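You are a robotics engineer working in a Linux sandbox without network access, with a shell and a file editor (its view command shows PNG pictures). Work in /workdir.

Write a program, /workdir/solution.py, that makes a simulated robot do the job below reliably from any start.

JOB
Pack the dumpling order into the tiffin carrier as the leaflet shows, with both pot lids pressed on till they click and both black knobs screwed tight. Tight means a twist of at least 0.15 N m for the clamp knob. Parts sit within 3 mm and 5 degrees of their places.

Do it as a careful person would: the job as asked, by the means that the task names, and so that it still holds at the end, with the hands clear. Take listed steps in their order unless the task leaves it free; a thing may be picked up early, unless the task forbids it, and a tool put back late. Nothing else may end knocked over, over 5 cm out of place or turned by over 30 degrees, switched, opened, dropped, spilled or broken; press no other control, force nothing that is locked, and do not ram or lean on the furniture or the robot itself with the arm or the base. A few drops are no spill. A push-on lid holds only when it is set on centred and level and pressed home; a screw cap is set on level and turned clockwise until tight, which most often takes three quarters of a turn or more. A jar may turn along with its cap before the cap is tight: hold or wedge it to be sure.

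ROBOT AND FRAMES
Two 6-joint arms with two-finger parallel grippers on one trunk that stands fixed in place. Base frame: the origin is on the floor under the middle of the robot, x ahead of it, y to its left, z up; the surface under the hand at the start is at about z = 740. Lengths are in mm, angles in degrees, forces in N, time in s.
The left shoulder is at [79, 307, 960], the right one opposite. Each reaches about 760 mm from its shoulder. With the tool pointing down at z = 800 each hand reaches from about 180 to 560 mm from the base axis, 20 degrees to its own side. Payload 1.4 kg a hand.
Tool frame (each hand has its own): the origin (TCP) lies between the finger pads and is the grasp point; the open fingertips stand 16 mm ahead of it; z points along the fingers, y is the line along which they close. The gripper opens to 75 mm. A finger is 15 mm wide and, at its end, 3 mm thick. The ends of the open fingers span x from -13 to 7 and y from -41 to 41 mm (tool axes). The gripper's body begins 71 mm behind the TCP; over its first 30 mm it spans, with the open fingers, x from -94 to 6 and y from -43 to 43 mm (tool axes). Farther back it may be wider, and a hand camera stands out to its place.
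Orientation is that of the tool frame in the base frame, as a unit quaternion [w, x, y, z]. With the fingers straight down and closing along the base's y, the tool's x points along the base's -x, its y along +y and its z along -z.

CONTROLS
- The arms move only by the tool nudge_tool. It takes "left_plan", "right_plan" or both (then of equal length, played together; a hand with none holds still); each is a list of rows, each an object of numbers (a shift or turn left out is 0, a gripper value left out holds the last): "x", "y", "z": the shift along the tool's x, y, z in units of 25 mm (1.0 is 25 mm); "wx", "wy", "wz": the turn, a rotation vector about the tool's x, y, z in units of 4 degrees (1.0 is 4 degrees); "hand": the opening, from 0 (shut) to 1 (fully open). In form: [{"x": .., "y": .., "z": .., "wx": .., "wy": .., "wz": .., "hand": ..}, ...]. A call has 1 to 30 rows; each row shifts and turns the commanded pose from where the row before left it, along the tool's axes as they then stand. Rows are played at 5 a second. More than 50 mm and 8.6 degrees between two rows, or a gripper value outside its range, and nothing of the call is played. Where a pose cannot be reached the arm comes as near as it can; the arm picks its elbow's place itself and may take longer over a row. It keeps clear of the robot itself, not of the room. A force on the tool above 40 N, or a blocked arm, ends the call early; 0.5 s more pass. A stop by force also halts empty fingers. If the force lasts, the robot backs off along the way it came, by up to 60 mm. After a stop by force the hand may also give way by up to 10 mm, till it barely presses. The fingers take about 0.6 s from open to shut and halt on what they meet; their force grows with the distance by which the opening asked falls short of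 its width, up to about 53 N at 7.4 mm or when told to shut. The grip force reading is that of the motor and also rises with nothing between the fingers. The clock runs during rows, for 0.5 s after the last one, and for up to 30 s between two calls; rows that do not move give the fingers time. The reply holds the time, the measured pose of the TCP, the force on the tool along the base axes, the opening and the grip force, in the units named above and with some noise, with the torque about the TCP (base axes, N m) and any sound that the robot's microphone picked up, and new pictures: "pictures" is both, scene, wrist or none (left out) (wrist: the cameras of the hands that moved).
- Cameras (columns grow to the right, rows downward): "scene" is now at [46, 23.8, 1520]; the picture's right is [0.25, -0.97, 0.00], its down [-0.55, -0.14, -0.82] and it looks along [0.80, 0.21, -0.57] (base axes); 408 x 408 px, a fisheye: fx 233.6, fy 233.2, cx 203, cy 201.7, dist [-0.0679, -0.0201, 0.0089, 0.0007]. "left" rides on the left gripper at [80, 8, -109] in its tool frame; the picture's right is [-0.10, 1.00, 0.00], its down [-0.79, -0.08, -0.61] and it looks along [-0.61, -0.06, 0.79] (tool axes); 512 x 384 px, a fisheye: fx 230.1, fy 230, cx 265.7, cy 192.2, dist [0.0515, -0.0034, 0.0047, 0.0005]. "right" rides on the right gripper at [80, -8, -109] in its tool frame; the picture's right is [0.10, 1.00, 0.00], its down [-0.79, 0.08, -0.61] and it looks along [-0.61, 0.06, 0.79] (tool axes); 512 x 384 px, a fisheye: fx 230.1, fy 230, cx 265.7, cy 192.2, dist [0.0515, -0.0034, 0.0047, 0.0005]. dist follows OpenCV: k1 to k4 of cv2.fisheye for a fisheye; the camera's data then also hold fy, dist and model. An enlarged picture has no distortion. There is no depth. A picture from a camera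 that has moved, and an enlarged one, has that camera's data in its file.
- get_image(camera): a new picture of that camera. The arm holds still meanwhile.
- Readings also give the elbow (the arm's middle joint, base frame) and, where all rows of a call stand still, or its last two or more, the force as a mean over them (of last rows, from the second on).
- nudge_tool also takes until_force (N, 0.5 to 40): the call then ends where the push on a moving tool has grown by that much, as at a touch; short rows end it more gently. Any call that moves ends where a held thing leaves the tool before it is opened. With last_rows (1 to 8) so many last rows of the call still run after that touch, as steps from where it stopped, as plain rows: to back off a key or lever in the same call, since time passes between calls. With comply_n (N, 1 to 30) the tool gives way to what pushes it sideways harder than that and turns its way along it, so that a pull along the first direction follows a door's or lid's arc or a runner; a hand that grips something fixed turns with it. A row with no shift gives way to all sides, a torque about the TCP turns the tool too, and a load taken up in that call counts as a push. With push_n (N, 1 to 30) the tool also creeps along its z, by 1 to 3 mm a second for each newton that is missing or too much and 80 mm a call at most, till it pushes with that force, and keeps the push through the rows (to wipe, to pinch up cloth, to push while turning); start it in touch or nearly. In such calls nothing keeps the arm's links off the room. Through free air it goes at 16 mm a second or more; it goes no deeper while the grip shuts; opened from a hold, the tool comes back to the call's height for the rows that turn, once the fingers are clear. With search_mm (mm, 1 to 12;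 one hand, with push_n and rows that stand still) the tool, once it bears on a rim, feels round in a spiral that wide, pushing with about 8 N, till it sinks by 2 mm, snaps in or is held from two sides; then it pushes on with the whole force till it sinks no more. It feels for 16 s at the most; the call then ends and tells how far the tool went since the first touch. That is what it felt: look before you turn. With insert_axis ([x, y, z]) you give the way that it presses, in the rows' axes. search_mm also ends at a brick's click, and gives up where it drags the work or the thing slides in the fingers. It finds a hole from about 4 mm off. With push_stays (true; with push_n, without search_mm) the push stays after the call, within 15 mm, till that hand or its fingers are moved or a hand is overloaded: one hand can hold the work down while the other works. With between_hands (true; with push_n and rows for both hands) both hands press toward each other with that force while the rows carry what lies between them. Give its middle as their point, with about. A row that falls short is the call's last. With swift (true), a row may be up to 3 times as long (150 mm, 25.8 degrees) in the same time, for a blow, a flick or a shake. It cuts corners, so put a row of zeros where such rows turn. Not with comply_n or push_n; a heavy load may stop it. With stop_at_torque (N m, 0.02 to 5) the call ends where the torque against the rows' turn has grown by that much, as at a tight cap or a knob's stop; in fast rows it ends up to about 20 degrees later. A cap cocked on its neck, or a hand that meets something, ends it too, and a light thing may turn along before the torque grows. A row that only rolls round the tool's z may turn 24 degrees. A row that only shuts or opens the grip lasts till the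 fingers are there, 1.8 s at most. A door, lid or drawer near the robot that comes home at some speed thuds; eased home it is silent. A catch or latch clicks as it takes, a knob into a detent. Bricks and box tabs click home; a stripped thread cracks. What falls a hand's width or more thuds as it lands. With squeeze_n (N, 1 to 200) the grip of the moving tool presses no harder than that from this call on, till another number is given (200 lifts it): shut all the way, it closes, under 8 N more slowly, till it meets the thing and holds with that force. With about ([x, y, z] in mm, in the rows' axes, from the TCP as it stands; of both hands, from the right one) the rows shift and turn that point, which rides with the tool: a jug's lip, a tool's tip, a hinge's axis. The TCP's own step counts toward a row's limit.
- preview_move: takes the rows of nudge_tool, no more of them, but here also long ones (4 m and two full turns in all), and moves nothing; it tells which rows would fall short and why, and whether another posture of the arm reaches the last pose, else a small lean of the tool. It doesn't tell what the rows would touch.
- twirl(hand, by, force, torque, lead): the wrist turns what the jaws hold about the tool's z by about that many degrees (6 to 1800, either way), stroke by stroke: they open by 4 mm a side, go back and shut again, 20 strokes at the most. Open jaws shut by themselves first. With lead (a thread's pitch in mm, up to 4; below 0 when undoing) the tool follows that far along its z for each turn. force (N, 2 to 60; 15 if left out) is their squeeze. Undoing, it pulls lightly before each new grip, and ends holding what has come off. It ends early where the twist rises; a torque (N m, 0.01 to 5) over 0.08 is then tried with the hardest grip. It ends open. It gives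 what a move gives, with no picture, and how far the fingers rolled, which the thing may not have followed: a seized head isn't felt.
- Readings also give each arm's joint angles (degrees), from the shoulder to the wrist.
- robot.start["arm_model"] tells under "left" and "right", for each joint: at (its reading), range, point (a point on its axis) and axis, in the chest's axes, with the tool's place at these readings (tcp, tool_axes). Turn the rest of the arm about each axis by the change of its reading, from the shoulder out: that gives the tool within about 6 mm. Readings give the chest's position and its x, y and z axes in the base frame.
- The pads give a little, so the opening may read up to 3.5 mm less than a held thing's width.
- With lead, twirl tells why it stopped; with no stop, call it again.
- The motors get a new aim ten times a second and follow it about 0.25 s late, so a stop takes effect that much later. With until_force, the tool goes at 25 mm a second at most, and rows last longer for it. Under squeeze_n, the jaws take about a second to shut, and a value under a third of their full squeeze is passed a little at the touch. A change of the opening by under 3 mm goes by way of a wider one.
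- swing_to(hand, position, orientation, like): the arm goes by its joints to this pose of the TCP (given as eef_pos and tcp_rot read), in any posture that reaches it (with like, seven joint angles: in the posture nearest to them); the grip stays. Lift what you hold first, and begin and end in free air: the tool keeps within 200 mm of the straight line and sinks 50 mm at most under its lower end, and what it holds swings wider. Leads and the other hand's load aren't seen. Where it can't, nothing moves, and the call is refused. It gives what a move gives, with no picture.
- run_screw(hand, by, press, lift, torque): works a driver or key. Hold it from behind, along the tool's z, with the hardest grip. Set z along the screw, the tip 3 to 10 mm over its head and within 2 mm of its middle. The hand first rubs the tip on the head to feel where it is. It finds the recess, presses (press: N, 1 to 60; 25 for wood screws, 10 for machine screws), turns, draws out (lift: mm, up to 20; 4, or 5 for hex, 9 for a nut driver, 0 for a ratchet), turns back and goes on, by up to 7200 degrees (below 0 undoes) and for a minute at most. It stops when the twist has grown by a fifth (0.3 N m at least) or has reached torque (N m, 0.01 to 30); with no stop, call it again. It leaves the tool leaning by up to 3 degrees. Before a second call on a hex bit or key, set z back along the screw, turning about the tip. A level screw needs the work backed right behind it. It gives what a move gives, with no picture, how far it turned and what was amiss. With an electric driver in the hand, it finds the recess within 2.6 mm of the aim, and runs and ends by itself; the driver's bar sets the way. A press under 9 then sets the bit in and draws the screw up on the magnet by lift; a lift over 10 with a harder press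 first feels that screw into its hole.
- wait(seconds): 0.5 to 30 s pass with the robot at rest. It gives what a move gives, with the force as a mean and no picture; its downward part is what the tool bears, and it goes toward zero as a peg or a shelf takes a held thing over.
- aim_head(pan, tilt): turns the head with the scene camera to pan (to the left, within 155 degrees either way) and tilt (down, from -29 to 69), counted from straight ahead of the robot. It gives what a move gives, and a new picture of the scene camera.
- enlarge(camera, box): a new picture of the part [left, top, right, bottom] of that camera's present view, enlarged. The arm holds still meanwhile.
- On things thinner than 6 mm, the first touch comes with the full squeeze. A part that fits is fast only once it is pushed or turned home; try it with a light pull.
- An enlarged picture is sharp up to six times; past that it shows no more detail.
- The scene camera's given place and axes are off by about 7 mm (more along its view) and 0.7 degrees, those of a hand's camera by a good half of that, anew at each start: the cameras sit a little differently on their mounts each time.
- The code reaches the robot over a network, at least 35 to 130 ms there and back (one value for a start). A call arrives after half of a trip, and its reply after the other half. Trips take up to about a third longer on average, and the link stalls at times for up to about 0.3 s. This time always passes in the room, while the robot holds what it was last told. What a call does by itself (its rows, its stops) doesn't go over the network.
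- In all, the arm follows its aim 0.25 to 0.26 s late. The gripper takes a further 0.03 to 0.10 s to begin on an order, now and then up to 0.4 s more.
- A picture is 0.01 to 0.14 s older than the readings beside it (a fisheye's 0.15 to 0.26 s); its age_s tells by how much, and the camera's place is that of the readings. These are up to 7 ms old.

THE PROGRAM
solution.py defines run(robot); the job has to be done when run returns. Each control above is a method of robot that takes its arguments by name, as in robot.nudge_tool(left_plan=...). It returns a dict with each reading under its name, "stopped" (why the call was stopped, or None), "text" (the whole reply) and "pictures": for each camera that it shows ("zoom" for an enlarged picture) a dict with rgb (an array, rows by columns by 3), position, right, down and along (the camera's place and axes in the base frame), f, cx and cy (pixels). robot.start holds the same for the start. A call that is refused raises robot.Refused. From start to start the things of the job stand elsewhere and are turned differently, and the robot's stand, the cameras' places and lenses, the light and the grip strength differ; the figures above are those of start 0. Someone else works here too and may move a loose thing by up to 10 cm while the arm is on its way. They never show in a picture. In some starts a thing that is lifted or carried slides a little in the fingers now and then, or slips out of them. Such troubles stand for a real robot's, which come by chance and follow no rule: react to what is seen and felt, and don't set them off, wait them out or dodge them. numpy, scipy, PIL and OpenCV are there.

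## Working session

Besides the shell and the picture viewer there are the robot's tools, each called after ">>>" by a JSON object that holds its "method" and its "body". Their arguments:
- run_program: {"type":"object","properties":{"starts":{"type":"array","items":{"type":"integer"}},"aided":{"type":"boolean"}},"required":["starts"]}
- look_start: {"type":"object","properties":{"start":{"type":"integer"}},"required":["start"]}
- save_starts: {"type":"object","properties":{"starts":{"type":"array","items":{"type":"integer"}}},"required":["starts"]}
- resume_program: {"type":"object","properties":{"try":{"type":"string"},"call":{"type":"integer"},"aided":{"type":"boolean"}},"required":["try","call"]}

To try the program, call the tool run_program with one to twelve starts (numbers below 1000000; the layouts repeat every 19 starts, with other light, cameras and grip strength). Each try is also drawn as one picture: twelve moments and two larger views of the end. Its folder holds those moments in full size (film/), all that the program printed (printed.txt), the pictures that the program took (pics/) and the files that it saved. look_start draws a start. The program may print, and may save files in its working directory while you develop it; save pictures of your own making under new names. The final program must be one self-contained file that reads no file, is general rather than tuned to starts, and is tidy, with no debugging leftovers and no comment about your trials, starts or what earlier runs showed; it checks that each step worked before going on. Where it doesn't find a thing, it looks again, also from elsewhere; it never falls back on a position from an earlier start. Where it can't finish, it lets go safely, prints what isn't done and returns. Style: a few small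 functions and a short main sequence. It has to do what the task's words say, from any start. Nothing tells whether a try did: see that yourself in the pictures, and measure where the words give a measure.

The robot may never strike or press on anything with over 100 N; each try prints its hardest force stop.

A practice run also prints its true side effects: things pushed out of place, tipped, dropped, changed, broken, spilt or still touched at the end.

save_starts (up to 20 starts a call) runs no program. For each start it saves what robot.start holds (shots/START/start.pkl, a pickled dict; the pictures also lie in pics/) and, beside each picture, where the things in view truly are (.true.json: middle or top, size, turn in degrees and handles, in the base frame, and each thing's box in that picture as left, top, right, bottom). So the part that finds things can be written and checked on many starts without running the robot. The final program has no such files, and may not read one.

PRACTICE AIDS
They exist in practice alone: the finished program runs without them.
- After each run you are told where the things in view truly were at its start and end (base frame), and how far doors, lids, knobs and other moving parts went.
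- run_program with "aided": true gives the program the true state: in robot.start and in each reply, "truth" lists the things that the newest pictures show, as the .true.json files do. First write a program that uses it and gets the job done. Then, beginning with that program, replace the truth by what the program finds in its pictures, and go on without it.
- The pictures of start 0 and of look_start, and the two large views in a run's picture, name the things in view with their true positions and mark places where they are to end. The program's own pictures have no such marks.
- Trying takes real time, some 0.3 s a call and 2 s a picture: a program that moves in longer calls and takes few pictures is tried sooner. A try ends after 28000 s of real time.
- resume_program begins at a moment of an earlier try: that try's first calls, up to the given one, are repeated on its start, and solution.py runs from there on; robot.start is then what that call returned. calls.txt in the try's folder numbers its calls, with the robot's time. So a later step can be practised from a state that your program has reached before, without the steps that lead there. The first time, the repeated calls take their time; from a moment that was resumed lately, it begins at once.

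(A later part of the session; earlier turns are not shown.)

```bash
cd /workdir; cat src/d_survey.py src/e_arm.py
```

```text
# ---------------------------------------------------------------- finding things on the table

# For each kind: how many there are; the look, length and width of the patch it makes, and the heights that this spans.
KIT = {"blue tin": (1, "blue", 166, 80, (0, 34)), "yellow tin": (1, "yellow", 166, 80, (0, 34)),
       "red tin": (1, "red", 166, 80, (0, 34)), "cover": (1, "cream", 166, 80, (3, 3)),
       "parcel": (6, "leaf", 67, 27, (3, 13)), "pot": (2, "sauce", 33, 33, (21, 21)),
       "dish": (1, "dish", 33, 33, (5, 20)), "lid": (2, "green", 45, 45, (1, 9)),
       "handle": (1, "wood", 68, 17, (35, 35)), "frame": (1, "plain", 200, 70, (4, 4)),
       "knob": (2, "dark", 25, 25, (4, 13))}
CELL, CORNER, CELLS = 2.0, np.array([220.0, -640.0]), (370, 710)     # the grid of the top view


def level(shift, turn):
    """The freedom (see fit) of a thing that lies flat."""
    return np.array([shift, shift, 0, 0, 0, turn])


def patch(length, width, yaw, smear, size):
    """A template: a rounded rectangle, turned by yaw and drawn out along x as a height is in the top view."""
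    rim = outline(length, width, width / 2 if length == width else width / 4, 0) @ rot(0, 0, yaw).T
    cells = np.vstack([rim + (s * smear / 2, 0, 0) for s in (-1, 1)])[:, 1::-1] / CELL + size // 2
    return cv2.fillConvexPoly(np.zeros((size, size), np.float32), cv2.convexHull(cells.round().astype(np.int32)), 1)


def strongest_line(image):
    """The nearly level line across the image where it rises most, as its row at each column."""
    rise = np.clip(ndimage.gaussian_filter1d(image, 1.5, axis=0, order=1), 0, .03)
    columns = np.arange(image.shape[1])
    lines = np.arange(20, len(image) - 20)[:, None, None] + np.outer(np.linspace(-.05, .05, 21), columns - columns.mean())
    totals = rise[lines.round().astype(int), columns].sum(-1)
    return lines[np.unravel_index(totals.argmax(), totals.shape)]


def mosaic(views, points):
    """The colours at the points, each from the view that has it farthest inside, all at one exposure."""
    rgb, depth = np.zeros(points.shape, np.float32), np.zeros(points.shape[:2])
    for view in views:
        uv = view.pixels(points)
        colours, inside = view.colours(uv) * view.grey, np.minimum(uv, view.size - uv).min(-1) * view.shows(points, 0)
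        both = (inside > 2) & (depth > 2)
        if both.sum() > 200:
            colours *= np.median((rgb[both] + 1) / (colours[both] + 1), 0)
        rgb[inside > depth], depth = colours[inside > depth], np.maximum(inside, depth)
    return rgb, depth > 0


def lighting(value, bare):
    """The smooth brightness of the bare table."""
    u, v = np.indices(CELLS) / 400
    terms = np.dstack([u ** i * v ** j for i in range(3) for j in range(5 - i)])
    A, b = terms[bare][::9], np.log(value[bare][::9] + .01)
    smooth = np.median(b)
    for spread in (.25, .15, .1, .06, .05, .05):
        weight = 1 / (1 + ((b - smooth) / spread) ** 2) ** 2
        factors = np.linalg.solve(A.T * weight @ A + np.eye(A.shape[1]) * .003, A.T @ (weight * b))
        smooth = A @ factors
    return np.exp(np.clip(terms @ factors, -.6, .6))


def cells_of(points):
    """The grid's cells under the points, as an index."""
    cells = np.clip(((points[..., :2] - CORNER) / CELL).round().astype(int), 0, np.subtract(CELLS, 1))
    return cells[..., 0], cells[..., 1]


def distance_from(things, eye=np.array([0, 0, 1e7])):
    """For each cell, how far it is from those that the things hide from the eye."""
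    mask = np.zeros(CELLS, np.uint8)
    mask[0, 0] = 1
    for thing in things:
        for points, *_ in thing.shape.blocks:
            rays = apply(thing.T, points) - eye
            cells = np.c_[cells_of(eye + rays * (TABLE - eye[2]) / rays[:, 2:])[::-1]]
            cv2.fillConvexPoly(mask, cv2.convexHull(cells.astype(np.int32)), 1)
    return CELL * cv2.distanceTransform(1 - mask, cv2.DIST_L2, 5)


class TopView:
    """One camera's views laid out on the table's plane, in units of the table's own grey."""

    def __init__(self, views, bounds=None):
        self.views, self.eye = views, views[0].camera.at
        self.xy = np.moveaxis(np.indices(CELLS), 0, -1) * CELL + CORNER
        rgb, seen = mosaic(views, np.dstack([self.xy, np.full(CELLS, TABLE)]))
        middle = seen & (self.xy[..., 0] > 450) & (self.xy[..., 0] < 720) & (abs(self.xy[..., 1]) < 450)
        self.hsv = cv2.cvtColor(rgb / np.median(rgb[middle if middle.sum() > 999 else seen], 0), cv2.COLOR_RGB2HSV)
        self.bounds = front, wall = bounds or (
            CORNER[0] + CELL * strongest_line(-self.hsv[:150, 150:450, 1]).max() + 10,
            CORNER[1] + CELL * (500 + strongest_line(self.hsv[120:280, 500:, 2].T).min()))
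        self.table = (self.xy[..., 0] > front - 5) & (self.xy[..., 1] < wall + 5) & seen
        self.hsv[..., 2] /= lighting(self.hsv[..., 2], self.table & (self.evidence("plain") > .9)
                                     & (self.hsv[..., 1] < .1) & (self.xy[..., 0] < front + 480))

    def evidence(self, look):
        _, saturation, value = np.moveaxis(self.hsv, -1, 0)
        if look == "dish":
            return np.maximum(self.evidence("navy"), self.evidence("red") * .7)
        if look == "dark":
            return np.clip((.75 - value) / .15, 0, 1) * (saturation < .25)
        if look == "cream":
            return has_hue(self.hsv, look) * (value > .85) * (saturation < .3)
        if look == "plain":
            return np.clip((.12 - ndimage.morphological_gradient(ndimage.gaussian_filter(value, .7), 3)) / .06, 0, 1)
        return has_hue(self.hsv, look)

    def candidates(self, kind, z, taken):
        """Poses, best first, at which a thing of this kind may stand at height z."""
        count, look, length, width, (low, high) = KIT[kind]
        scale = (self.eye[2] - TABLE) / (self.eye[2] - z - (low + high) / 2)
        evidence = np.float32(self.evidence(look) * (self.table & ~taken))
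        yaws, size = np.arange(0, 180 if length > width else 1, 5), int((length * scale + 80) / CELL) | 1
        scores, around = [], np.maximum(evidence, self.hsv[..., 2] > 1.4)
        for yaw in yaws:
            inner, outer = (patch(length * scale + rim, width * scale + rim, yaw, .8 * (high - low), size)
                            for rim in (0, 16))
            scores.append(cv2.filter2D(evidence, -1, inner / inner.sum())
                          - .6 * cv2.filter2D(around, -1, (outer - inner) / (outer - inner).sum()))
        best, yaw = np.max(scores, 0), yaws[np.argmax(scores, 0)]
        for _ in range(count + 5):
            cell = np.unravel_index(best.argmax(), CELLS)
            if best[cell] < .2:
                return
            yield flat(*(self.eye[:2] + (self.xy[cell] - self.eye[:2]) / scale), z, yaw[cell])
            best[norm(self.xy - self.xy[cell], axis=-1) < .45 * (width + length / 2)] = 0

    def find(self, kind, count, known, z=TABLE, among=False):
        """Up to count more things of this kind, beside (or among) the known ones, each checked against its edges."""
        rated, taken = [], [thing for thing in known if thing.kind == kind and thing.at[2] > z - 9 or not among]
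        for T in self.candidates(kind, z, distance_from(taken, self.eye) == 0) if count else ():
            thing = Thing(kind, T)
            freedom = level(10, 10 * bool(thing.shape.period))
            share, seen = fit(self.views, [thing], known + [thing], {thing: freedom}, 10)[thing]
            for _ in range(2 * (.2 < share < .7)):
                share, seen = fit(self.views, [thing], known + [thing], {thing: freedom}, 14)[thing]
            if share > .45 and seen > 12 and all(norm(thing.at - t.at) > 20 for _, t in rated):
                rated.append((share, thing))
            if sum(share > .7 for share, _ in rated) >= count:
                break
        return [thing for _, thing in sorted(rated, key=lambda pair: -pair[0])[:count]]

    def strangers(self, known):
        """The height of the wall and of whatever else is on the table, each as high as its patch allows."""
        odd = (abs(self.hsv[..., 2] - .95) > .33) | (self.hsv[..., 1] > .3) | (self.evidence("cream") > .9)
        odd = ndimage.binary_opening(odd & self.table & (distance_from(known, self.eye) > 10), np.ones((3, 3)))
        labels, _ = ndimage.label(ndimage.binary_fill_holes(ndimage.binary_closing(odd, np.ones((9, 9)))))
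        heights = np.where(self.xy[..., 1] > self.bounds[1], 1700, TABLE)
        for k, (rows, _) in enumerate(ndimage.find_objects(labels)):
            if (labels == k + 1).sum() > 100:
                heights[labels == k + 1] = TABLE + min(1.3 * CELL * (rows.stop - rows.start), 400)
        return heights


# ---------------------------------------------------------------- an arm

SIDES = {"left": 1, "right": -1}
# Base, shoulder, elbow, wrist pitch, wrist yaw and roll: each joint's place on the link before it, and its axis.
JOINTS = [((60, 0, 960), 2), ((20, 0, 0), 1), ((0, 0, 264), 1), ((245, 0, 60), 1), ((74, 0, 0), 2), ((0, 0, 0), 0)]
LIMITS = np.array([(-100, 100), (-85, 115), (26, 170), (-86, 86), (-84, 84), (-114, 114)])
SLACK = np.array([.15, .45, .35, .25, .28, .18])    # degrees by which a joint trails its aim
UPPER_ARM, FOREARM, FOREARM_BEND = 264.0, np.hypot(245, 60), np.degrees(np.arctan2(60, 245))
WRIST_TO_TOOL = pose((166.3, 0, -44), rot(0, 90, 0))
# How far the readings may err: each joint, the pose of the arm's foot and that of the tool.
DOUBT = np.diag(np.r_[.5, 1, .5, 4, 1.5, 2, 9, 9, 9, .7, .7, .7, 2, 2, 2, .4, .4, .4] ** 2)
TWIST, LEAD = 0.2, 1.0      # a knob's torque (N m) and thread pitch


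class Setback(Exception):
    """Something is not as expected: look again and start the step afresh."""


def links(side, q):
    """The poses of the forearm, the wrist and the tool at the joint angles (any number of them)."""
    poses = [flat(0, 300 * SIDES[side], 0)]
    for (place, axis), angle in zip(JOINTS, np.moveaxis(q - (0, 0, 90, 0, 0, 0), -1, 0)):
        poses.append(poses[-1] @ pose(place, rot(np.multiply.outer(angle, np.eye(3)[axis]))))
    return poses[3], poses[4], poses[6] @ WRIST_TO_TOOL


def inverse(side, T):
    """The joint angles for tool poses (any number of them); the elbow is straight where they are too far."""
    W = T @ inv(WRIST_TO_TOOL)
    x, y, z = np.moveaxis(W[..., :3, 3] - (60, 300 * SIDES[side], 960), -1, 0)
    base = np.arctan2(y, x)
    c, s = np.cos(base)[..., None], np.sin(base)[..., None]
    ahead, aside = c * W[..., 0, :3] + s * W[..., 1, :3], c * W[..., 1, :3] - s * W[..., 0, :3]
    pitch = np.arctan2(-W[..., 2, 0], ahead[..., 0])
    r, z = np.hypot(x, y) - 20 - 74 * np.cos(pitch), z + 74 * np.sin(pitch)
    bend = np.arccos(np.clip((r * r + z * z - UPPER_ARM ** 2 - FOREARM ** 2) / (2 * UPPER_ARM * FOREARM), -1, 1))
    shoulder = np.arctan2(r, z) - np.arctan2(FOREARM * np.sin(bend), UPPER_ARM + FOREARM * np.cos(bend))
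    elbow = bend + np.radians(FOREARM_BEND)
    return np.degrees(np.stack([base, shoulder, elbow, pitch - shoulder - elbow + np.pi / 2,
                                np.arcsin(np.clip(aside[..., 0], -1, 1)), np.arctan2(-aside[..., 2], aside[..., 1])], -1))


def within_limits(q, spare=0.0):
    """The nearest joint angles inside the limits; a hand that is too far is drawn in at the same height and pitch."""
    q = q + np.maximum(LIMITS[2, 0] - spare - q[..., 2:3], 0) * (0, -.5, 1, -.5, 0, 0)
    return np.clip(q, LIMITS[:, 0] - spare, LIMITS[:, 1] + spare)


def between(A, B, step=30.0, turn=6.0):
    """Poses from A (left out) to B in a straight line."""
    d = gap(A, B)
    count = int(max(norm(d[:3]) / step, norm(d[3:]) / turn)) + 1
    return [shifted(A, d[:3] * k / count, d[3:] * k / count) for k in range(1, count + 1)]


def sweep(start, end, step):
    """Joint angles from start (left out) to end, all joints at once."""
    return np.linspace(start, end, int((abs(end - start) * (1, 1, .8, .7, .7, .5)).max() / step) + 2)[1:]


class Arm:
    """Moves a hand to true poses. How the readings err is learnt from the hand's camera."""

    def __init__(self, robot, side):
        self.robot, self.side = robot, side
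        self.errors, self.doubt = np.zeros(18), DOUBT
        self.rest = (np.zeros(6), np.zeros(3))      # what the last look left unexplained, and where
        self.parts = [Thing(kind, np.eye(4)) for kind in ("forearm", "wrist", "hand")]
        for part, shape in zip(self.parts, (FOREARM_SHAPE, WRIST_SHAPE, None)):
            part.shape, part.margin = shape, 1.5
        self.hand, self.clicked = self.parts[2], False
        self.held = self.origin = None              # what it holds, and where that lay
        self.pads = Thing("pads", np.eye(4))        # carries the held thing, and shifts as that slides
        self.take(robot.start)
        self.command, self.target = self.read, self.q
        self.sense, self.bias = np.ones(6), np.zeros(6)     # each joint's last direction, and its sag
        self.camera = Thing("camera", inv(self.read) @ camera_pose(robot.start["pictures"][side]))
        self.camera.parent = self.pads.parent = self.hand
        self.whole = View(robot.start["pictures"][side], self.camera)
        usual = pose((450, 250 * SIDES[side], 800), DOWN)
        self.learn(inverse(side, usual), usual, (5, 5, 5, 99, 99, 99))

    def take(self, reply):
        w, x, y, z = reply[self.side + "_tcp_rot"]
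        self.read = pose(reply[self.side + "_eef_pos"], Rotation.from_quat([x, y, z, w]).as_matrix())
        self.q, self.width = inverse(self.side, self.read), reply[self.side + "_gripper_width"]
        self.reply, self.hand.shape = reply, hand_shape(round(self.width))
        self.clicked |= "snap" in str(reply.get("heard"))
        for part, T in zip(self.parts, (*self.model(self.q)[:2], self.true(self.q))):
            part.T = T

    def model(self, q, errors=None):
        """Where the forearm, the wrist and the tool are at these readings of the joints."""
        e = self.errors if errors is None else errors
        forearm, wrist, tool = (pose(e[6:9], rot(e[9:12])) @ T for T in links(self.side, q + e[:6]))
        return forearm, wrist, tool @ pose(e[12:15], rot(e[15:]))

    def joints(self, T):
        """The readings of the joints that the model gives for tool poses."""
        e = self.errors
        return inverse(self.side, inv(pose(e[6:9], rot(e[9:12]))) @ T @ inv(pose(e[12:15], rot(e[15:])))) - e[:6]

    def room(self, T):
        """How many degrees the joints stay inside their limits at tool poses; below 0 is out of reach."""
        q = self.joints(T)
        q[..., 2] += min(self.errors[2], 0)
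        return np.minimum(q - LIMITS[:, 0], LIMITS[:, 1] - q).min(-1)

    def leftover(self, T):
        return self.rest[0] * np.exp(-(norm(T[:3, 3] - self.rest[1]) / 150) ** 2)

    def true(self, q):
        T = self.model(q)[2]
        return shifted(T, *np.split(self.leftover(T), 2))

    def aim(self, T):
        return self.joints(shifted(T, *np.split(-self.leftover(T), 2)))

    def slopes(self, q):
        T = self.model(q)[2]
        return np.array([gap(T, self.model(q, self.errors + d)[2]) for d in np.eye(18) * .01]).T / .01

    def uncertainty(self):
        """How far the hand may be off (see fit); less where it has just looked."""
        J = np.kron(np.eye(2), self.hand.T[:3, :3].T) @ self.slopes(self.q)
        play = min(1 + norm(self.hand.at - self.rest[1]) / 100, 2.5)
        return np.hypot(np.sqrt(np.diag(J @ self.doubt @ J.T)), play * np.repeat([1, .25], 3))

    def learn(self, q, T, noise=(1.5, 1.5, 1.5, .35, .35, .35)):
        """Takes in that at the readings q the hand is truly at T."""
        J, before = self.slopes(q), self.errors
        gain = self.doubt @ J.T @ inv(J @ self.doubt @ J.T + np.diag(np.square(noise)))
        for _ in range(3):
            self.errors = before + gain @ (gap(self.model(q)[2], T) + J @ (self.errors - before))
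        self.doubt = self.doubt - gain @ J @ self.doubt + 1e-4 * DOUBT
        self.rest = (gap(self.model(q)[2], T), T[:3, 3].copy())

    def commands(self, path):
        """The poses to command for joint angles, each joint led by as much as its friction holds it back."""
        aims, far = [], self.target
        for q in path:
            self.sense = np.where((q - far) * self.sense < -.1, -self.sense, self.sense)
            far = np.where((q - far) * self.sense > 0, q, far)
            aims.append(q + self.sense * SLACK + self.bias)
        self.target = path[-1]
        return links(self.side, within_limits(np.array(aims), 1.5))[2]

    def follow(self, path, **options):
        return play({self: path}, **options)

    def move(self, goal, step=20.0, **options):
        """Goes to the goal in a straight line."""
        return self.follow([self.aim(T) for T in between(self.true(self.target), goal, step, step / 4)], **options)

    def trim(self, share=.85):
        """Makes up for how far the arm is off its aim."""
        bias = self.bias + share * (self.target - self.q)
        self.bias = bias / max(abs(bias).max() / 4, 1)

    def miss(self, goal, spots=((0, 0, 0),)):
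        """How far the spots (tool frame) are from where the goal has them; height counts less."""
        return norm((apply(goal, spots) - apply(self.hand.T, spots)) * (1, 1, .55), axis=1).max()

    def arrive(self, goal, tolerance, spots=((0, 0, 0),), tries=4):
        """Comes down to the goal again and again, always the same way, till it is met."""
        wanted = self.aim(goal)
        back = self.aim(shifted(goal, 5 * UP)) - wanted
        back += np.where(abs(back) > .15, np.sign(back), -self.sense) * .25
        for k in range(tries):
            self.follow([*sweep(self.target, wanted + back, 2), *(wanted + back * share for share in (1, .5, 0))])
            if self.miss(goal, spots) < tolerance or k == tries - 1:
                return
            self.trim(.5 if k else .85)

    def reset(self):
        """Sets the commanded pose anew, as after a stop it is only roughly known."""
        x, y, z, w = Rotation.from_matrix(self.command[:3, :3]).as_quat().tolist()
        self.take(self.robot.swing_to(hand=self.side, position=self.command[:3, 3].tolist(), orientation=[w, x, y, z]))
        self.bias = np.zeros(6)

    def grip(self, opening, force=200):
        self.take(self.robot.nudge_tool(**{self.side + "_plan": [{"hand": opening / 75}, {}]}, squeeze_n=force))
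        return self.width

    def twirl(self, angle):
        """Screws down the knob between the fingers. Returns how far it rolled, and whether the knob came tight."""
        reply = self.robot.twirl(hand=self.side, by=angle, force=15, torque=TWIST, lead=LEAD)
        self.take(reply)
        self.command = self.commands([self.q])[0]
        return reply.get("fingers rolled", 0), "torque" in str(reply["stopped"])

    def snap(self, around=None, size=60):
        """A view of the hand's camera: all of it, or enlarged to size (mm) round a point."""
        if around is None:
            return View(self.robot.get_image(camera=self.side)["pictures"][self.side], self.camera)
        return enlarged(self.robot, self.side, self.whole, around, size)


def play(paths, opening=None, **options):
    """Takes each arm through its joint angles and lets it come to rest. Returns why it stopped early, if it did."""
    commands = {arm: arm.commands(path) for arm, path in paths.items()}
    stages = [{arm: arm.command for arm in paths}]
    for goals in zip(*commands.values()):
        lines = [between(stages[-1][arm], goal, 48, 8.4) for arm, goal in zip(paths, goals)]
        stages += [{arm: line[min(k, len(line) - 1)] for arm, line in zip(paths, lines)}
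                   for k in range(max(map(len, lines)))]
    stages += stages[-1:] * 2
    for first in range(0, len(stages) - 1, 30):
        poses = {arm: [stage[arm] for stage in stages[first:first + 31]] for arm in paths}
        plans = {arm.side + "_plan": [row(A, B, opening) for A, B in zip(line, line[1:])] for arm, line in poses.items()}
        reply = next(iter(paths)).robot.nudge_tool(**plans, **options)
        for arm, line in poses.items():
            arm.take(reply)
            arm.command = line[-1]
            if reply["stopped"]:
                arm.target, arm.command = arm.q, arm.read
        if reply["stopped"]:
            return reply["stopped"]


def row(A, B, opening):
    step = inv(A) @ B
    values = dict(zip(("x", "y", "z", "wx", "wy", "wz"), np.r_[step[:3, 3] / 25, rotvec(step) / 4].round(5).tolist()))
    return values if opening is None else {**values, "hand": opening / 75}


def enlarged(robot, name, whole, around, size):
    middle, half = whole.pixels(around), whole.f[0] * size / 2 / norm(around - whole.camera.at)
    half = min(max(half, whole.size[0] / 12), whole.size[1] / 2 - 1)
    middle = np.clip(middle, half, whole.size - half)
    area = [int(v) for v in (*(middle - half), *(middle + half))]
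    return View(robot.enlarge(camera=name, box=area)["pictures"]["zoom"], whole.camera)
```

```bash
cd /workdir; cat src/f_world.py src/g_plan.py
```

```text
# ---------------------------------------------------------------- what is where

PARKED = np.array([0, -25, 85, 45, 0, 0.0])     # joint angles: raised, and out of the scene camera's sight
SCENE_PLAY = np.array([1.5, 1.5, 1.5, .15, .15, .15])
STACK = ("frame", "blue tin", "yellow tin", "red tin", "cover")


def slide(thing, across=.25, down=1.5):
    """The freedom (see fit) of a held thing. How far away a small one is can't be seen, so one way must be known."""
    most = max(across, down)
    return np.array([most, .5, most, .3, most, .5] if thing.shape.big else [across, .35, down, .3, .7 * most, .5])


class World:
    """The things of the job as last seen, and the ways to look at them."""

    def __init__(self, robot):
        self.robot, self.things, self.bounds, self.busy = robot, [], None, None
        self.packed = {}        # the thing that each finished step has put in place
        self.arms = [Arm(robot, side) for side in SIDES]
        picture = robot.aim_head(pan=0, tilt=55)["pictures"]["scene"]
        self.head = Thing("camera", camera_pose(picture))
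        self.whole = View(picture, self.head)

    def of_kind(self, kind):
        return [thing for thing in self.things if thing.kind == kind]

    def loose(self, kind):
        return [thing for thing in self.of_kind(kind) if thing not in self.packed.values()]

    def hiders(self):
        return self.things + [part for arm in self.arms for part in arm.parts]

    def missing(self):
        return {kind: KIT[kind][0] - len(self.of_kind(kind)) for kind in KIT if len(self.of_kind(kind)) < KIT[kind][0]}

    def stack(self):
        """The frame and the tins and cover on it, from the bottom up."""
        return sorted((thing for thing in self.things if thing.kind in STACK
                       and (thing.kind == "frame" or thing.parent in self.things)), key=lambda thing: thing.at[2])

    def forget(self, thing):
        self.things = [other for other in self.things if not other.rides_on(thing)]

    def survey(self):
        """Checks the known things and seeks the others with the scene camera; the arms must be parked."""
        places = [(x, y, TABLE + 10) for x in (430, 690) for y in (20, -210, -440, 250, 480)]
        views = [enlarged(self.robot, "scene", self.whole, np.array(p), 320) for p in places]
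        top, known = TopView(views, self.bounds), {thing: level(2, 1) for thing in self.things if not thing.parent}
        self.review(top, fit(views, self.things, self.hiders(), {self.head: SCENE_PLAY, **known}, 5))
        self.seek(top)
        if not self.bounds:
            for _ in range(2):
                fit(views, self.things, self.things,
                    {self.head: np.array([1, 1, 9, .7, .7, .1]), **{thing: level(20, 3) for thing in self.things}}, 3)
            top = TopView(views)
            self.bounds, heights = top.bounds, top.strangers(self.things)
            self.ground = ndimage.maximum_filter(heights, 25)
            self.leeway = CELL * ndimage.distance_transform_edt(heights == TABLE) - 6

    def review(self, top, shares):
        """Forgets the loose things that are no longer where they were, and follows the carrier if it was moved."""
        stack = self.stack()
        for thing, (share, seen) in shares.items():
            if not thing.parent and thing not in stack[:len(stack) > 1] and share < .4 and seen > 8:
                self.forget(thing)
        if len(stack) > 1 and shares[stack[-1]][0] < .35:
            others = [thing for thing in self.things if not thing.rides_on(stack[0])]
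            for found in top.find(stack[-1].kind, 1, others, stack[-1].at[2]):
                turn = yaw_of(stack[0].T) + wrap(yaw_of(found.T) - yaw_of(stack[0].T), 180)
                stack[0].T = flat(*found.at[:2], TABLE, turn)

    def seek(self, top):
        """Seeks what is missing on the bare table, then in tins and on the carrier."""
        for kind, count in self.missing().items():
            self.things += top.find(kind, count, self.things)
        floors = [thing.at[2] + TIN_FLOOR for thing in self.stack()[1:]]
        for z in [TABLE + TIN_FLOOR] + floors[-1:] if self.bounds else ():
            for kind, count in self.missing().items():
                self.things += top.find(kind, count, self.things, z, among=True)

    def look(self, arm, free={}, close=(), reach=6.0):
        """Corrects the poses of the hand, of what it holds and of the free things. Returns how well each is seen.

        close: points and sizes for enlarged views, with which the scene camera looks too.
        """
        views = [arm.snap()] + [arm.snap(*spot) for spot in close]
        free = {arm.hand: arm.uncertainty(), **({arm.pads: slide(arm.held)} if arm.held else {}), **free}
        if close:
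            views += [enlarged(self.robot, "scene", self.whole, np.mean([p for p, _ in close], 0), 280)]
            free[self.head] = SCENE_PLAY
        shown = [thing for thing in self.things if views[0].shows(apply(thing.T, thing.shape.corners[::5])).any()]
        loose = {thing: level(1, .5 * bool(thing.shape.period)) for thing in shown if not thing.parent}
        fit(views, shown, self.hiders(), free, reach)
        shares = fit(views, shown, self.hiders(), {**loose, **free}, 2)
        arm.learn(arm.q, arm.hand.T)
        self.views = views
        for thing in loose:
            if shares[thing][0] < .2 and shares[thing][1] > 25 and norm(thing.at - arm.camera.at) < 320:
                self.follow_up(thing, views[0])
        return collections.defaultdict(lambda: (0, 0), shares)

    def follow_up(self, thing, view):
        """Seeks a thing that isn't seen at its place round about it, in this view and with the scene camera."""
        others = [other for other in self.hiders() if other is not thing]
        for view in (view, enlarged(self.robot, "scene", self.whole, thing.at, 380)):
            for found in TopView([view], self.bounds).find(thing.kind, 1, others):
                if norm(found.at - thing.at) < 130:
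                    thing.T = found.T
                    return

    def find_fingertips(self, arm):
        """Corrects where the camera sits on the hand."""
        tips = Thing("fingertips", arm.hand.T)
        tips.shape = fingertips_shape(arm.width)
        views = [arm.snap(), arm.snap(arm.hand.at, 120)]
        return [fit(views, [tips], [], {arm.camera: np.array([4, 4, 4, 0, 0, 0])}, reach) for reach in (9, 3)][-1][tips]

    def find_bearings(self, arm):
        """Turns the hand's pose till the coloured things fall where its camera sees them."""
        view, start = arm.snap(), arm.hand.T
        hsv = cv2.cvtColor(view.rgb, cv2.COLOR_RGB2HSV)
        turns = np.array(list(itertools.product(range(-8, 9, 2), range(-12, 13, 2), range(-6, 7, 2))))
        backs = np.array([start @ inv(shifted(start, 0, turn)) for turn in turns])
        scores = -.002 * (turns ** 2).sum(1)
        for thing in self.things:
            _, look, length, width, heights = KIT[thing.kind]
            if look in ("red", "blue", "yellow", "leaf", "green"):
                seen = cv2.GaussianBlur(np.float32(has_hue(hsv, look)), (0, 0), 2)
                for rim, weight in ((-8, 1), (24, -.5)):
                    points = apply(thing.T, outline(length + rim, width + rim, 8, np.mean(heights), steps=3))
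                    points = points @ backs[:, :3, :3].transpose(0, 2, 1) + backs[:, None, :3, 3]
                    u, v = np.moveaxis(np.clip(view.pixels(points), 0, view.size - 1).astype(int), -1, 0)
                    scores += weight * (seen[v, u] * view.shows(points)).mean(1)
        arm.hand.T = shifted(start, 0, turns[scores.argmax()])
        for reach in (16, 6):
            shares = fit([view], self.things, self.hiders(), {arm.hand: np.array([8, 8, 8, 3, 3, 3])}, reach)
        arm.learn(arm.q, arm.hand.T)
        return agreement(shares)


# ---------------------------------------------------------------- grasps, and ways to carry things

# pick: the tool on the thing as it lies; hold: the same once the closing fingers have drawn it in line.
Grasp = collections.namedtuple("Grasp", "pick hold opening cost")
Way = collections.namedtuple("Way", "arm grasp goal cost")
NEAR, WIDE = 2.0, 10.0      # clearance where the hand has looked, and on its way
# For things gripped from above: their width, and how high the fingertips stay above their foot.
TOP_GRIPS = {"parcel": (28, 7.5), "pot": (38, 9), "dish": (35, 9), "lid": (45, 2), "knob": (26, 3.5), "cover": (23, 4.5)}


def attitude(yaw=0, pitch=0, lean=0):
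    """Tool axes: pitched about the line along which the fingers close, and that line leaning."""
    return rot(0, 0, yaw) @ rot(lean, 0, 0) @ rot(0, -pitch, 0) @ DOWN


def from_above(kind, x, R):
    width, floor = TOP_GRIPS[kind]
    tips = box((-7, 7), (-width / 2 - 3, width / 2 + 3), [5]) @ R.T
    return backed(pose((x, 0, floor - tips[:, 2].min()), R), 11)


def tin_grasps():
    """One long wall between the fingers; a leaning hand reaches farther, and tips the empty tin up as it shuts."""
    for side, flip, x, pitch, lean in itertools.product(
            (0, 180), (0, 180), (0, -20, 20, -32, 32, -55, 55), (0, -10, 10, -20, 20, -32, 32, 45), (0, 10, 20, 30, 38, 44)):
        rim, depth = flat(0, 0, 0, side) @ pose((x, -41, TIN_HEIGHT)), min(25, 28 * np.cos(np.radians(lean)))
        hold, slant = backed(pose(R=attitude(flip, pitch)), 16 - depth), depth * np.tan(np.radians(lean))
        yield Grasp(rim @ pose(R=rot(lean, 0, 0)) @ pose((0, -slant / 2, 0)) @ hold, rim @ hold, max(18, slant + 10),
                    abs(x) / 40 + abs(pitch) / 25 + (lean / 25) ** 2)


def handle_grasps():
    for yaw, x, pitch, lean in itertools.product((0, 180), (0, -15, 15), (0, -15, 15, -30, 30), range(-72, 73, 8)):
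        hold = backed(pose((x, 0, 34.7), attitude(yaw, pitch, lean)), 4)
        yield Grasp(hold, hold, 28, abs(x) / 20 + abs(pitch) / 25 + (lean / 45) ** 2)


def long_grasps(kind, offsets):
    """Across a parcel or the cover's ridge; fingers that come askew turn it as they shut."""
    manners = [(askew, 0, 11) for askew in (0, -20, 20, -35, 35, -45, 45)] + [(0, lean, 5) for lean in (0, -7, 7)]
    for yaw, x, pitch, (askew, lean, spare) in itertools.product(
            (0, 180), offsets, (0, -10, 10, -20, 20, -30, 30, 38, 45), manners):
        hold, a = from_above(kind, x, attitude(yaw, pitch)), np.radians(abs(askew))
        pick = flat(x, 0, 0, askew) @ flat(-x, 0, 0) @ from_above(kind, x, attitude(yaw, pitch, lean))
        yield Grasp(pick, hold, (TOP_GRIPS[kind][0] + 18 * np.sin(a)) / np.cos(a) + spare,
                    abs(x) / 14 / (1 + 7 * (kind == "cover")) + (pitch / 25) ** 2 + abs(askew) / 15 + abs(lean) / 4 + (11 - spare) / 4)


def round_grasps(kind):
    for yaw, pitch in itertools.product(range(0, 360, 15), (0, -10, 10, -20, 20, 30, 38, 44, 49)):
        hold = from_above(kind, 0, attitude(yaw, pitch))
        yield Grasp(hold, hold, TOP_GRIPS[kind][0] + 12, abs(pitch) / 15)


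@functools.lru_cache(None)
def grasps(kind):
    """All grasps of a kind of thing, as one Grasp of arrays."""
    family = (tin_grasps() if "tin" in kind else handle_grasps() if kind == "handle"
              else long_grasps(kind, (0, -14, 14)) if kind == "parcel"
              else long_grasps(kind, (0, -25, 25, -55, 55)) if kind == "cover" else round_grasps(kind))
    return Grasp(*map(np.array, zip(*family)))


def clearance(world, arm, q, width, ignore, load=None):
    """For each set of joint angles, how far the arm and its load (points in the tool frame) keep from everything."""
    forearm, wrist, tool = arm.model(q)
    hand = np.vstack([hand_shape(round(width)).cloud(7), CAMERA_SHAPE.cloud(9)])
    parts = [(forearm, FOREARM_SHAPE.cloud(20), 12), (wrist, WRIST_SHAPE.cloud(20), 12),
             (tool, hand, .04 * norm(hand, axis=1) - .7)] + [(tool, load, 0)] * (load is not None)
    points = np.concatenate([apply(T, cloud) for T, cloud, _ in parts], 1)
    cells, z = cells_of(points), points[..., 2] + NEAR - 1
    gaps = np.maximum(z - world.ground[cells], np.minimum(z - TABLE, world.leeway[cells]))
    low = points[..., 2] < TABLE + ROD_TOP + 35
    some, least = points[low], gaps[low]
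    for thing in world.things:
        corners = apply(thing.T, thing.shape.corners)
        near = ((some > corners.min(0) - 30) & (some < corners.max(0) + 30)).all(1)
        if thing is not ignore and near.any():
            least[near] = np.minimum(least[near], thing.distance(some[near]))
    gaps[low] = least
    return (gaps - np.concatenate([np.broadcast_to(play, len(cloud)) for _, cloud, play in parts])).min(1)


def way_out(world, arm, T, width, ignore, load=None, least=-2.0):
    """How far the hand must draw back from T (straight up, with a load) to be in the open; None if it can't."""
    steps = np.arange(0, 200, 8.0)
    poses = backed(T, steps) if load is None else shifted(T, np.outer(steps, UP))
    q = arm.joints(poses)
    blocked = (arm.room(poses) < min(least, 0)) | (clearance(world, arm, q, width, ignore) < least)
    count = np.argmax(np.r_[blocked, True])
    if count > 4:
        free = clearance(world, arm, q[4:count], width, None if load is None else ignore, load) > WIDE + 1
        return steps[4 + free.argmax()] if free.any() else None


def load_of(thing, hold):
    return apply(inv(hold), thing.shape.cloud(9))


def strain(arm, T):
    """A cost for poses near the end of the arm's reach."""
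    room = np.minimum(arm.room(T), arm.room(shifted(T, 32 * UP)))
    return np.where(room > 1, (np.maximum(16 - room, 0) / 9) ** 2, np.inf)


def find_way(world, thing, goals, upright=False, tries=250):
    """The easiest arm, grasp and goal (of poses, each with a cost) for carrying the thing in one go."""
    family, start = grasps(thing.kind), thing.T
    poses, extra = map(np.array, zip(*goals))
    usable = ~(upright & (family.hold[:, 2, 2] > -.999))
    if thing.parent:
        usable &= abs(family.pick - family.hold).max((1, 2)) < 1e-6
    costs = np.full((len(world.arms), len(family.cost), len(goals)), np.inf)
    for table, arm in zip(costs, world.arms):
        first = family.cost + strain(arm, start @ family.pick) + .3 * (arm is not world.busy)
        rows = np.isfinite(first) & usable
        table[rows] = first[rows, None] + extra + strain(arm, poses @ family.hold[rows, None])
    checked = set()
    for _ in range(tries):
        a, g, k = np.unravel_index(costs.argmin(), costs.shape)
        if np.isinf(costs[a, g, k]):
            return None
        arm, grasp = world.arms[a], Grasp(*(column[g] for column in family))
        if (a, g) not in checked and not can_stop(world, arm, thing, start, grasp.pick, grasp):
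            costs[a, g] = np.inf
        elif can_stop(world, arm, thing, poses[k], grasp.hold, grasp._replace(opening=release_width(thing))):
            return Way(arm, grasp, k, costs[a, g, k])
        checked.add((a, g))
        costs[a, g, k] = np.inf


def release_width(thing):
    return TOP_GRIPS[thing.kind][0] + 5 if thing.kind in TOP_GRIPS else 24 if thing.kind == "handle" else 12


def can_stop(world, arm, thing, T, tool, grasp):
    """Whether the hand gets to and from the thing at T, both empty and with it."""
    with thing.supposed(T):
        return all(way_out(world, arm, T @ tool, grasp.opening, thing, load, NEAR)
                   for load in (None, load_of(thing, grasp.hold)))


def free_spots(world, thing, reserved=()):
    """Places on the table with room round them for the thing, those near it and within easy reach first."""
    others = [other for other in world.things if other is not thing]
    room = np.where(world.ground > TABLE, 0, distance_from(others + list(reserved)))
    room[:int((world.bounds[0] + 10 - CORNER[0]) / CELL)] = 0
    yaws = range(0, 180, 15 if thing.shape.big else 45) if thing.shape.period else [0]
    spots = np.array([flat(0, 0, TABLE, yaw) for yaw in yaws])
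    spots = shifted(spots[:, None], box(np.arange(world.bounds[0] + 25, 720, 12), np.arange(-480, 520, 12), [0])).reshape(-1, 4, 4)
    space = room[cells_of(apply(spots, thing.shape.cloud(12)))].min(1)
    x, y = spots[:, :2, 3].T
    costs = (norm(spots[:, :2, 3] - thing.at[:2], axis=1) / 150 + np.maximum(np.hypot(x - 60, abs(y) - 300) - 470, 0) / 20
             + np.maximum(32 - space, 0) / 8 + np.maximum(world.bounds[0] + 50 - x, 0) / 20)
    costs[space < 16] = np.inf
    while np.isfinite(costs.min()):
        best = spots[costs.argmin()]
        yield best
        costs[(norm(spots[:, :2, 3] - best[:2, 3], axis=1) < 30) & (spots[:, :2, 0] @ best[:2, 0] > .9)] = np.inf


def alike(thing, T):
    """The poses in which the thing looks as it does at T."""
    return [T @ flat(0, 0, 0, yaw) for yaw in range(0, 360, thing.shape.period or 15)]


def rake_strokes(thing):
    """Tool poses with the shut fingers hooked over the thing's far side, each with the way to pull and a cost.

    A short hook comes down on the far edge; a full one clears it.
    """
    cloud = thing.shape.cloud(4) @ thing.T[:3, :3].T
    for heading, aside in itertools.product(range(-50, 51, 10), range(-60, 61, 15)):
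        axes = rot(0, 0, heading)
        ahead, across, up = (cloud @ axes).T
        askew = abs(wrap(heading - yaw_of(thing.T), 90)) * bool(thing.shape.period)
        for tilt, roll, short in itertools.product((40, 46, 52, 57), (-90, 90), (0, .8)):
            if ((abs(across - aside) < 3) & (up > 8)).any():
                beyond = ahead + (1 - short) * (up - 2) * np.tan(np.radians(tilt + 8))
                tip = thing.at + axes @ (beyond[(abs(across - aside) < 9) & (up > 8)].max() + 4, aside, 4.5)
                yield (backed(pose(tip, attitude(heading, tilt) @ rot(0, 0, roll)), 16), -axes[:, 0],
                       3 * abs(aside) / thing.shape.size + askew / 20 + tilt / 20 + short)


def find_rake(world, thing):
    """The arm, its pose and its stroke for raking the thing nearer; None if there is none."""
    room = distance_from([other for other in world.things if other is not thing])
    cloud, options = apply(thing.T, thing.shape.cloud(12)), []
    for (tool, way, cost), length in itertools.product(rake_strokes(thing), (130, 100, 70)):
        swept = cloud + np.arange(20, length + 15, 10)[:, None, None] * way
        if room[cells_of(swept)].min() > 10:
            options.append((tool, length * way, cost - length / 40))
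    if options:
        tools, strokes, costs = map(np.array, zip(*options))
        costs = np.array([costs + strain(arm, tools) + strain(arm, shifted(tools, strokes)) for arm in world.arms])
        for a, k in zip(*np.unravel_index(costs.argsort(None)[:min(200, np.isfinite(costs).sum())], costs.shape)):
            arm, path = world.arms[a], shifted(tools[k], np.linspace(0, strokes[k], 8))
            if clearance(world, arm, arm.joints(path), 0, thing).min() > NEAR:
                return arm, tools[k], strokes[k]


def kept_level(arm, q):
    """Joint angles much like these, along which the hand tilts no more than from the first to the last."""
    T = arm.model(q)[2]
    ups = np.einsum("nij,nj->ni", T[:, :3, :3], unit(np.linspace(T[0, 2, :3], T[-1, 2, :3], len(q))))
    return within_limits(arm.joints(shifted(T, 0, np.degrees(np.cross(ups, UP)))), 1.5)


def route(world, arm, end, width):
    """Joint angles that take the arm and its load from where it is to end, round everything."""
    held, start = arm.held, arm.target
    in_hand = inv(arm.hand.T) @ held.T if held else None
    load = load_of(held, inv(in_hand)) if held else None
    ends = np.array([start, end])
    margin = min(WIDE, clearance(world, arm, ends, width, held, load).min() - 2)

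    def vias(q):
        T = arm.model(q)[2]
        inward = unit(np.r_[np.array([60, 300 * SIDES[arm.side]]) - T[:2, 3], 0])
        shifts = [up * UP + pull * inward for up in (20, 0, 50, 90, 130, 170, 230) for pull in (0, 50, 110, 180)]
        return within_limits(arm.joints(shifted(T, np.array(shifts))))

    def leg(i, j, step):
        q = sweep(stops[i], stops[j], step)
        return kept_level(arm, np.vstack([stops[i], q]))[1:] if held else q

    @functools.lru_cache(None)
    def is_free(i, j):
        q = leg(i, j, 1.2)
        if held:
            path, usual = arm.model(q)[2] @ in_hand, arm.model(ends)[2] @ in_hand
            if (tilt_of(path).max() > tilt_of(usual).max() + 15
                    or path[:, 0, 3].min() < min(world.bounds[0] + 10, usual[:, 0, 3].min() - 15)):
                return False
        gaps = clearance(world, arm, q, width, held, load)
        return gaps.min() > margin + 6 * (min(i, j) > 1)

    stops = np.vstack([ends, vias(start), vias(end)])
    places = np.c_[arm.model(stops)[2][:, :3, 3], stops]
    lengths, half = norm(places[:, None] - places, axis=-1), len(stops) // 2 + 1
    for i, j in sorted(itertools.product(range(2, half), range(half, len(stops))),
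                       key=lambda ij: lengths[0, ij[0]] + lengths[ij] + lengths[ij[1], 1]):
        if is_free(0, i) and is_free(j, 1) and is_free(i, j):
            legs = [leg(a, b, 3 if held else 4.5) for a, b in ((0, i), (i, j), (j, 1))]
            return np.vstack([np.vstack([q, q[-1]]) for q in legs])
    raise Setback("no free path for the %s hand" % arm.side)


# ---------------------------------------------------------------- where the carrier is packed

def plate_gap(path, thing):
    """How near the frame's plate comes to the thing on its way through these poses."""
    points = apply(inv(np.array(path)), apply(thing.T, thing.shape.cloud(12)))
    return norm(np.maximum(abs(points[..., :2]) - (75, 9.3), 0), axis=-1).min() - 31


def plan_station(world, frame):
    """A path for the frame to a place that both hands reach from above, and the things in its way."""
    options, start = [], frame.T
    yaw = yaw_of(start) + wrap(90 - yaw_of(start), 180)
    nearest = max(world.bounds[0] + 42, 370)
    for x, y, turn in itertools.product(np.arange(nearest, max(nearest, 430) + 1, 15), range(-30, 31, 15), (0, .5, .85)):
        end = flat(x, y, TABLE, yaw)
        via = flat(start[0, 3] + turn * (x - start[0, 3]), start[1, 3], TABLE, yaw) if turn else start
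        path = between(start, via, 12, 2) + between(via, end, 12, 2)
        blockers = [thing for thing in world.things if thing is not frame and not thing.parent and (
            plate_gap(path, thing) < min(14, plate_gap([start], thing) - 3)
            or plate_gap([end], thing) < (14 if thing.shape.big else 36))]
        cost = sum(6 if thing.shape.big else 1 for thing in blockers) + abs(y) / 30 + max(x - 400, 0) / 40 + turn / 5
        options.append((cost, path, blockers))
    return min(options, key=lambda option: option[0])[1:]


def rod_grasp(world, arm, frame, path):
    """How this hand holds the rod on its side all along the path, in the frame's axes."""
    poses, x = np.array([frame.T] + path[::3] + path[-1:]), ROD * SIDES[arm.side] * np.sign(frame.T[1, 0])
    options = []
    for heading, pitch in itertools.product(range(0, 61, 10), range(20, 76, 5)):
        hold = backed(pose((x, 0, 112), attitude(-np.sign(frame.T[1, 0]) * 90 - SIDES[arm.side] * heading, pitch)), 2)
        options.append((strain(arm, poses @ hold).max() + pitch / 40 + abs(heading - 25) / 40, hold))
    for cost, hold in sorted(options, key=lambda option: option[0]):
        if (np.isfinite(cost) and way_out(world, arm, frame.T @ hold, 30, frame, least=NEAR)
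                and clearance(world, arm, arm.joints(poses @ hold), 30, frame).min() > WIDE):
            return hold
    raise Setback("the %s hand can't reach its rod" % arm.side)


def seats(thing, x, z):
    """The poses, relative to its holder, in which the thing may be set down at x and z, each with a cost."""
    if thing.kind != "parcel":
        return [(T, 0) for T in alike(thing, flat(x, 0, z))]
    return [(T @ pose(R=rot(roll, pitch, 0)), (abs(roll) + abs(pitch)) / 8)
            for T in alike(thing, flat(x, 0, z, 90)) for roll in (0, -6, 6) for pitch in (0, -5, 5)]
```

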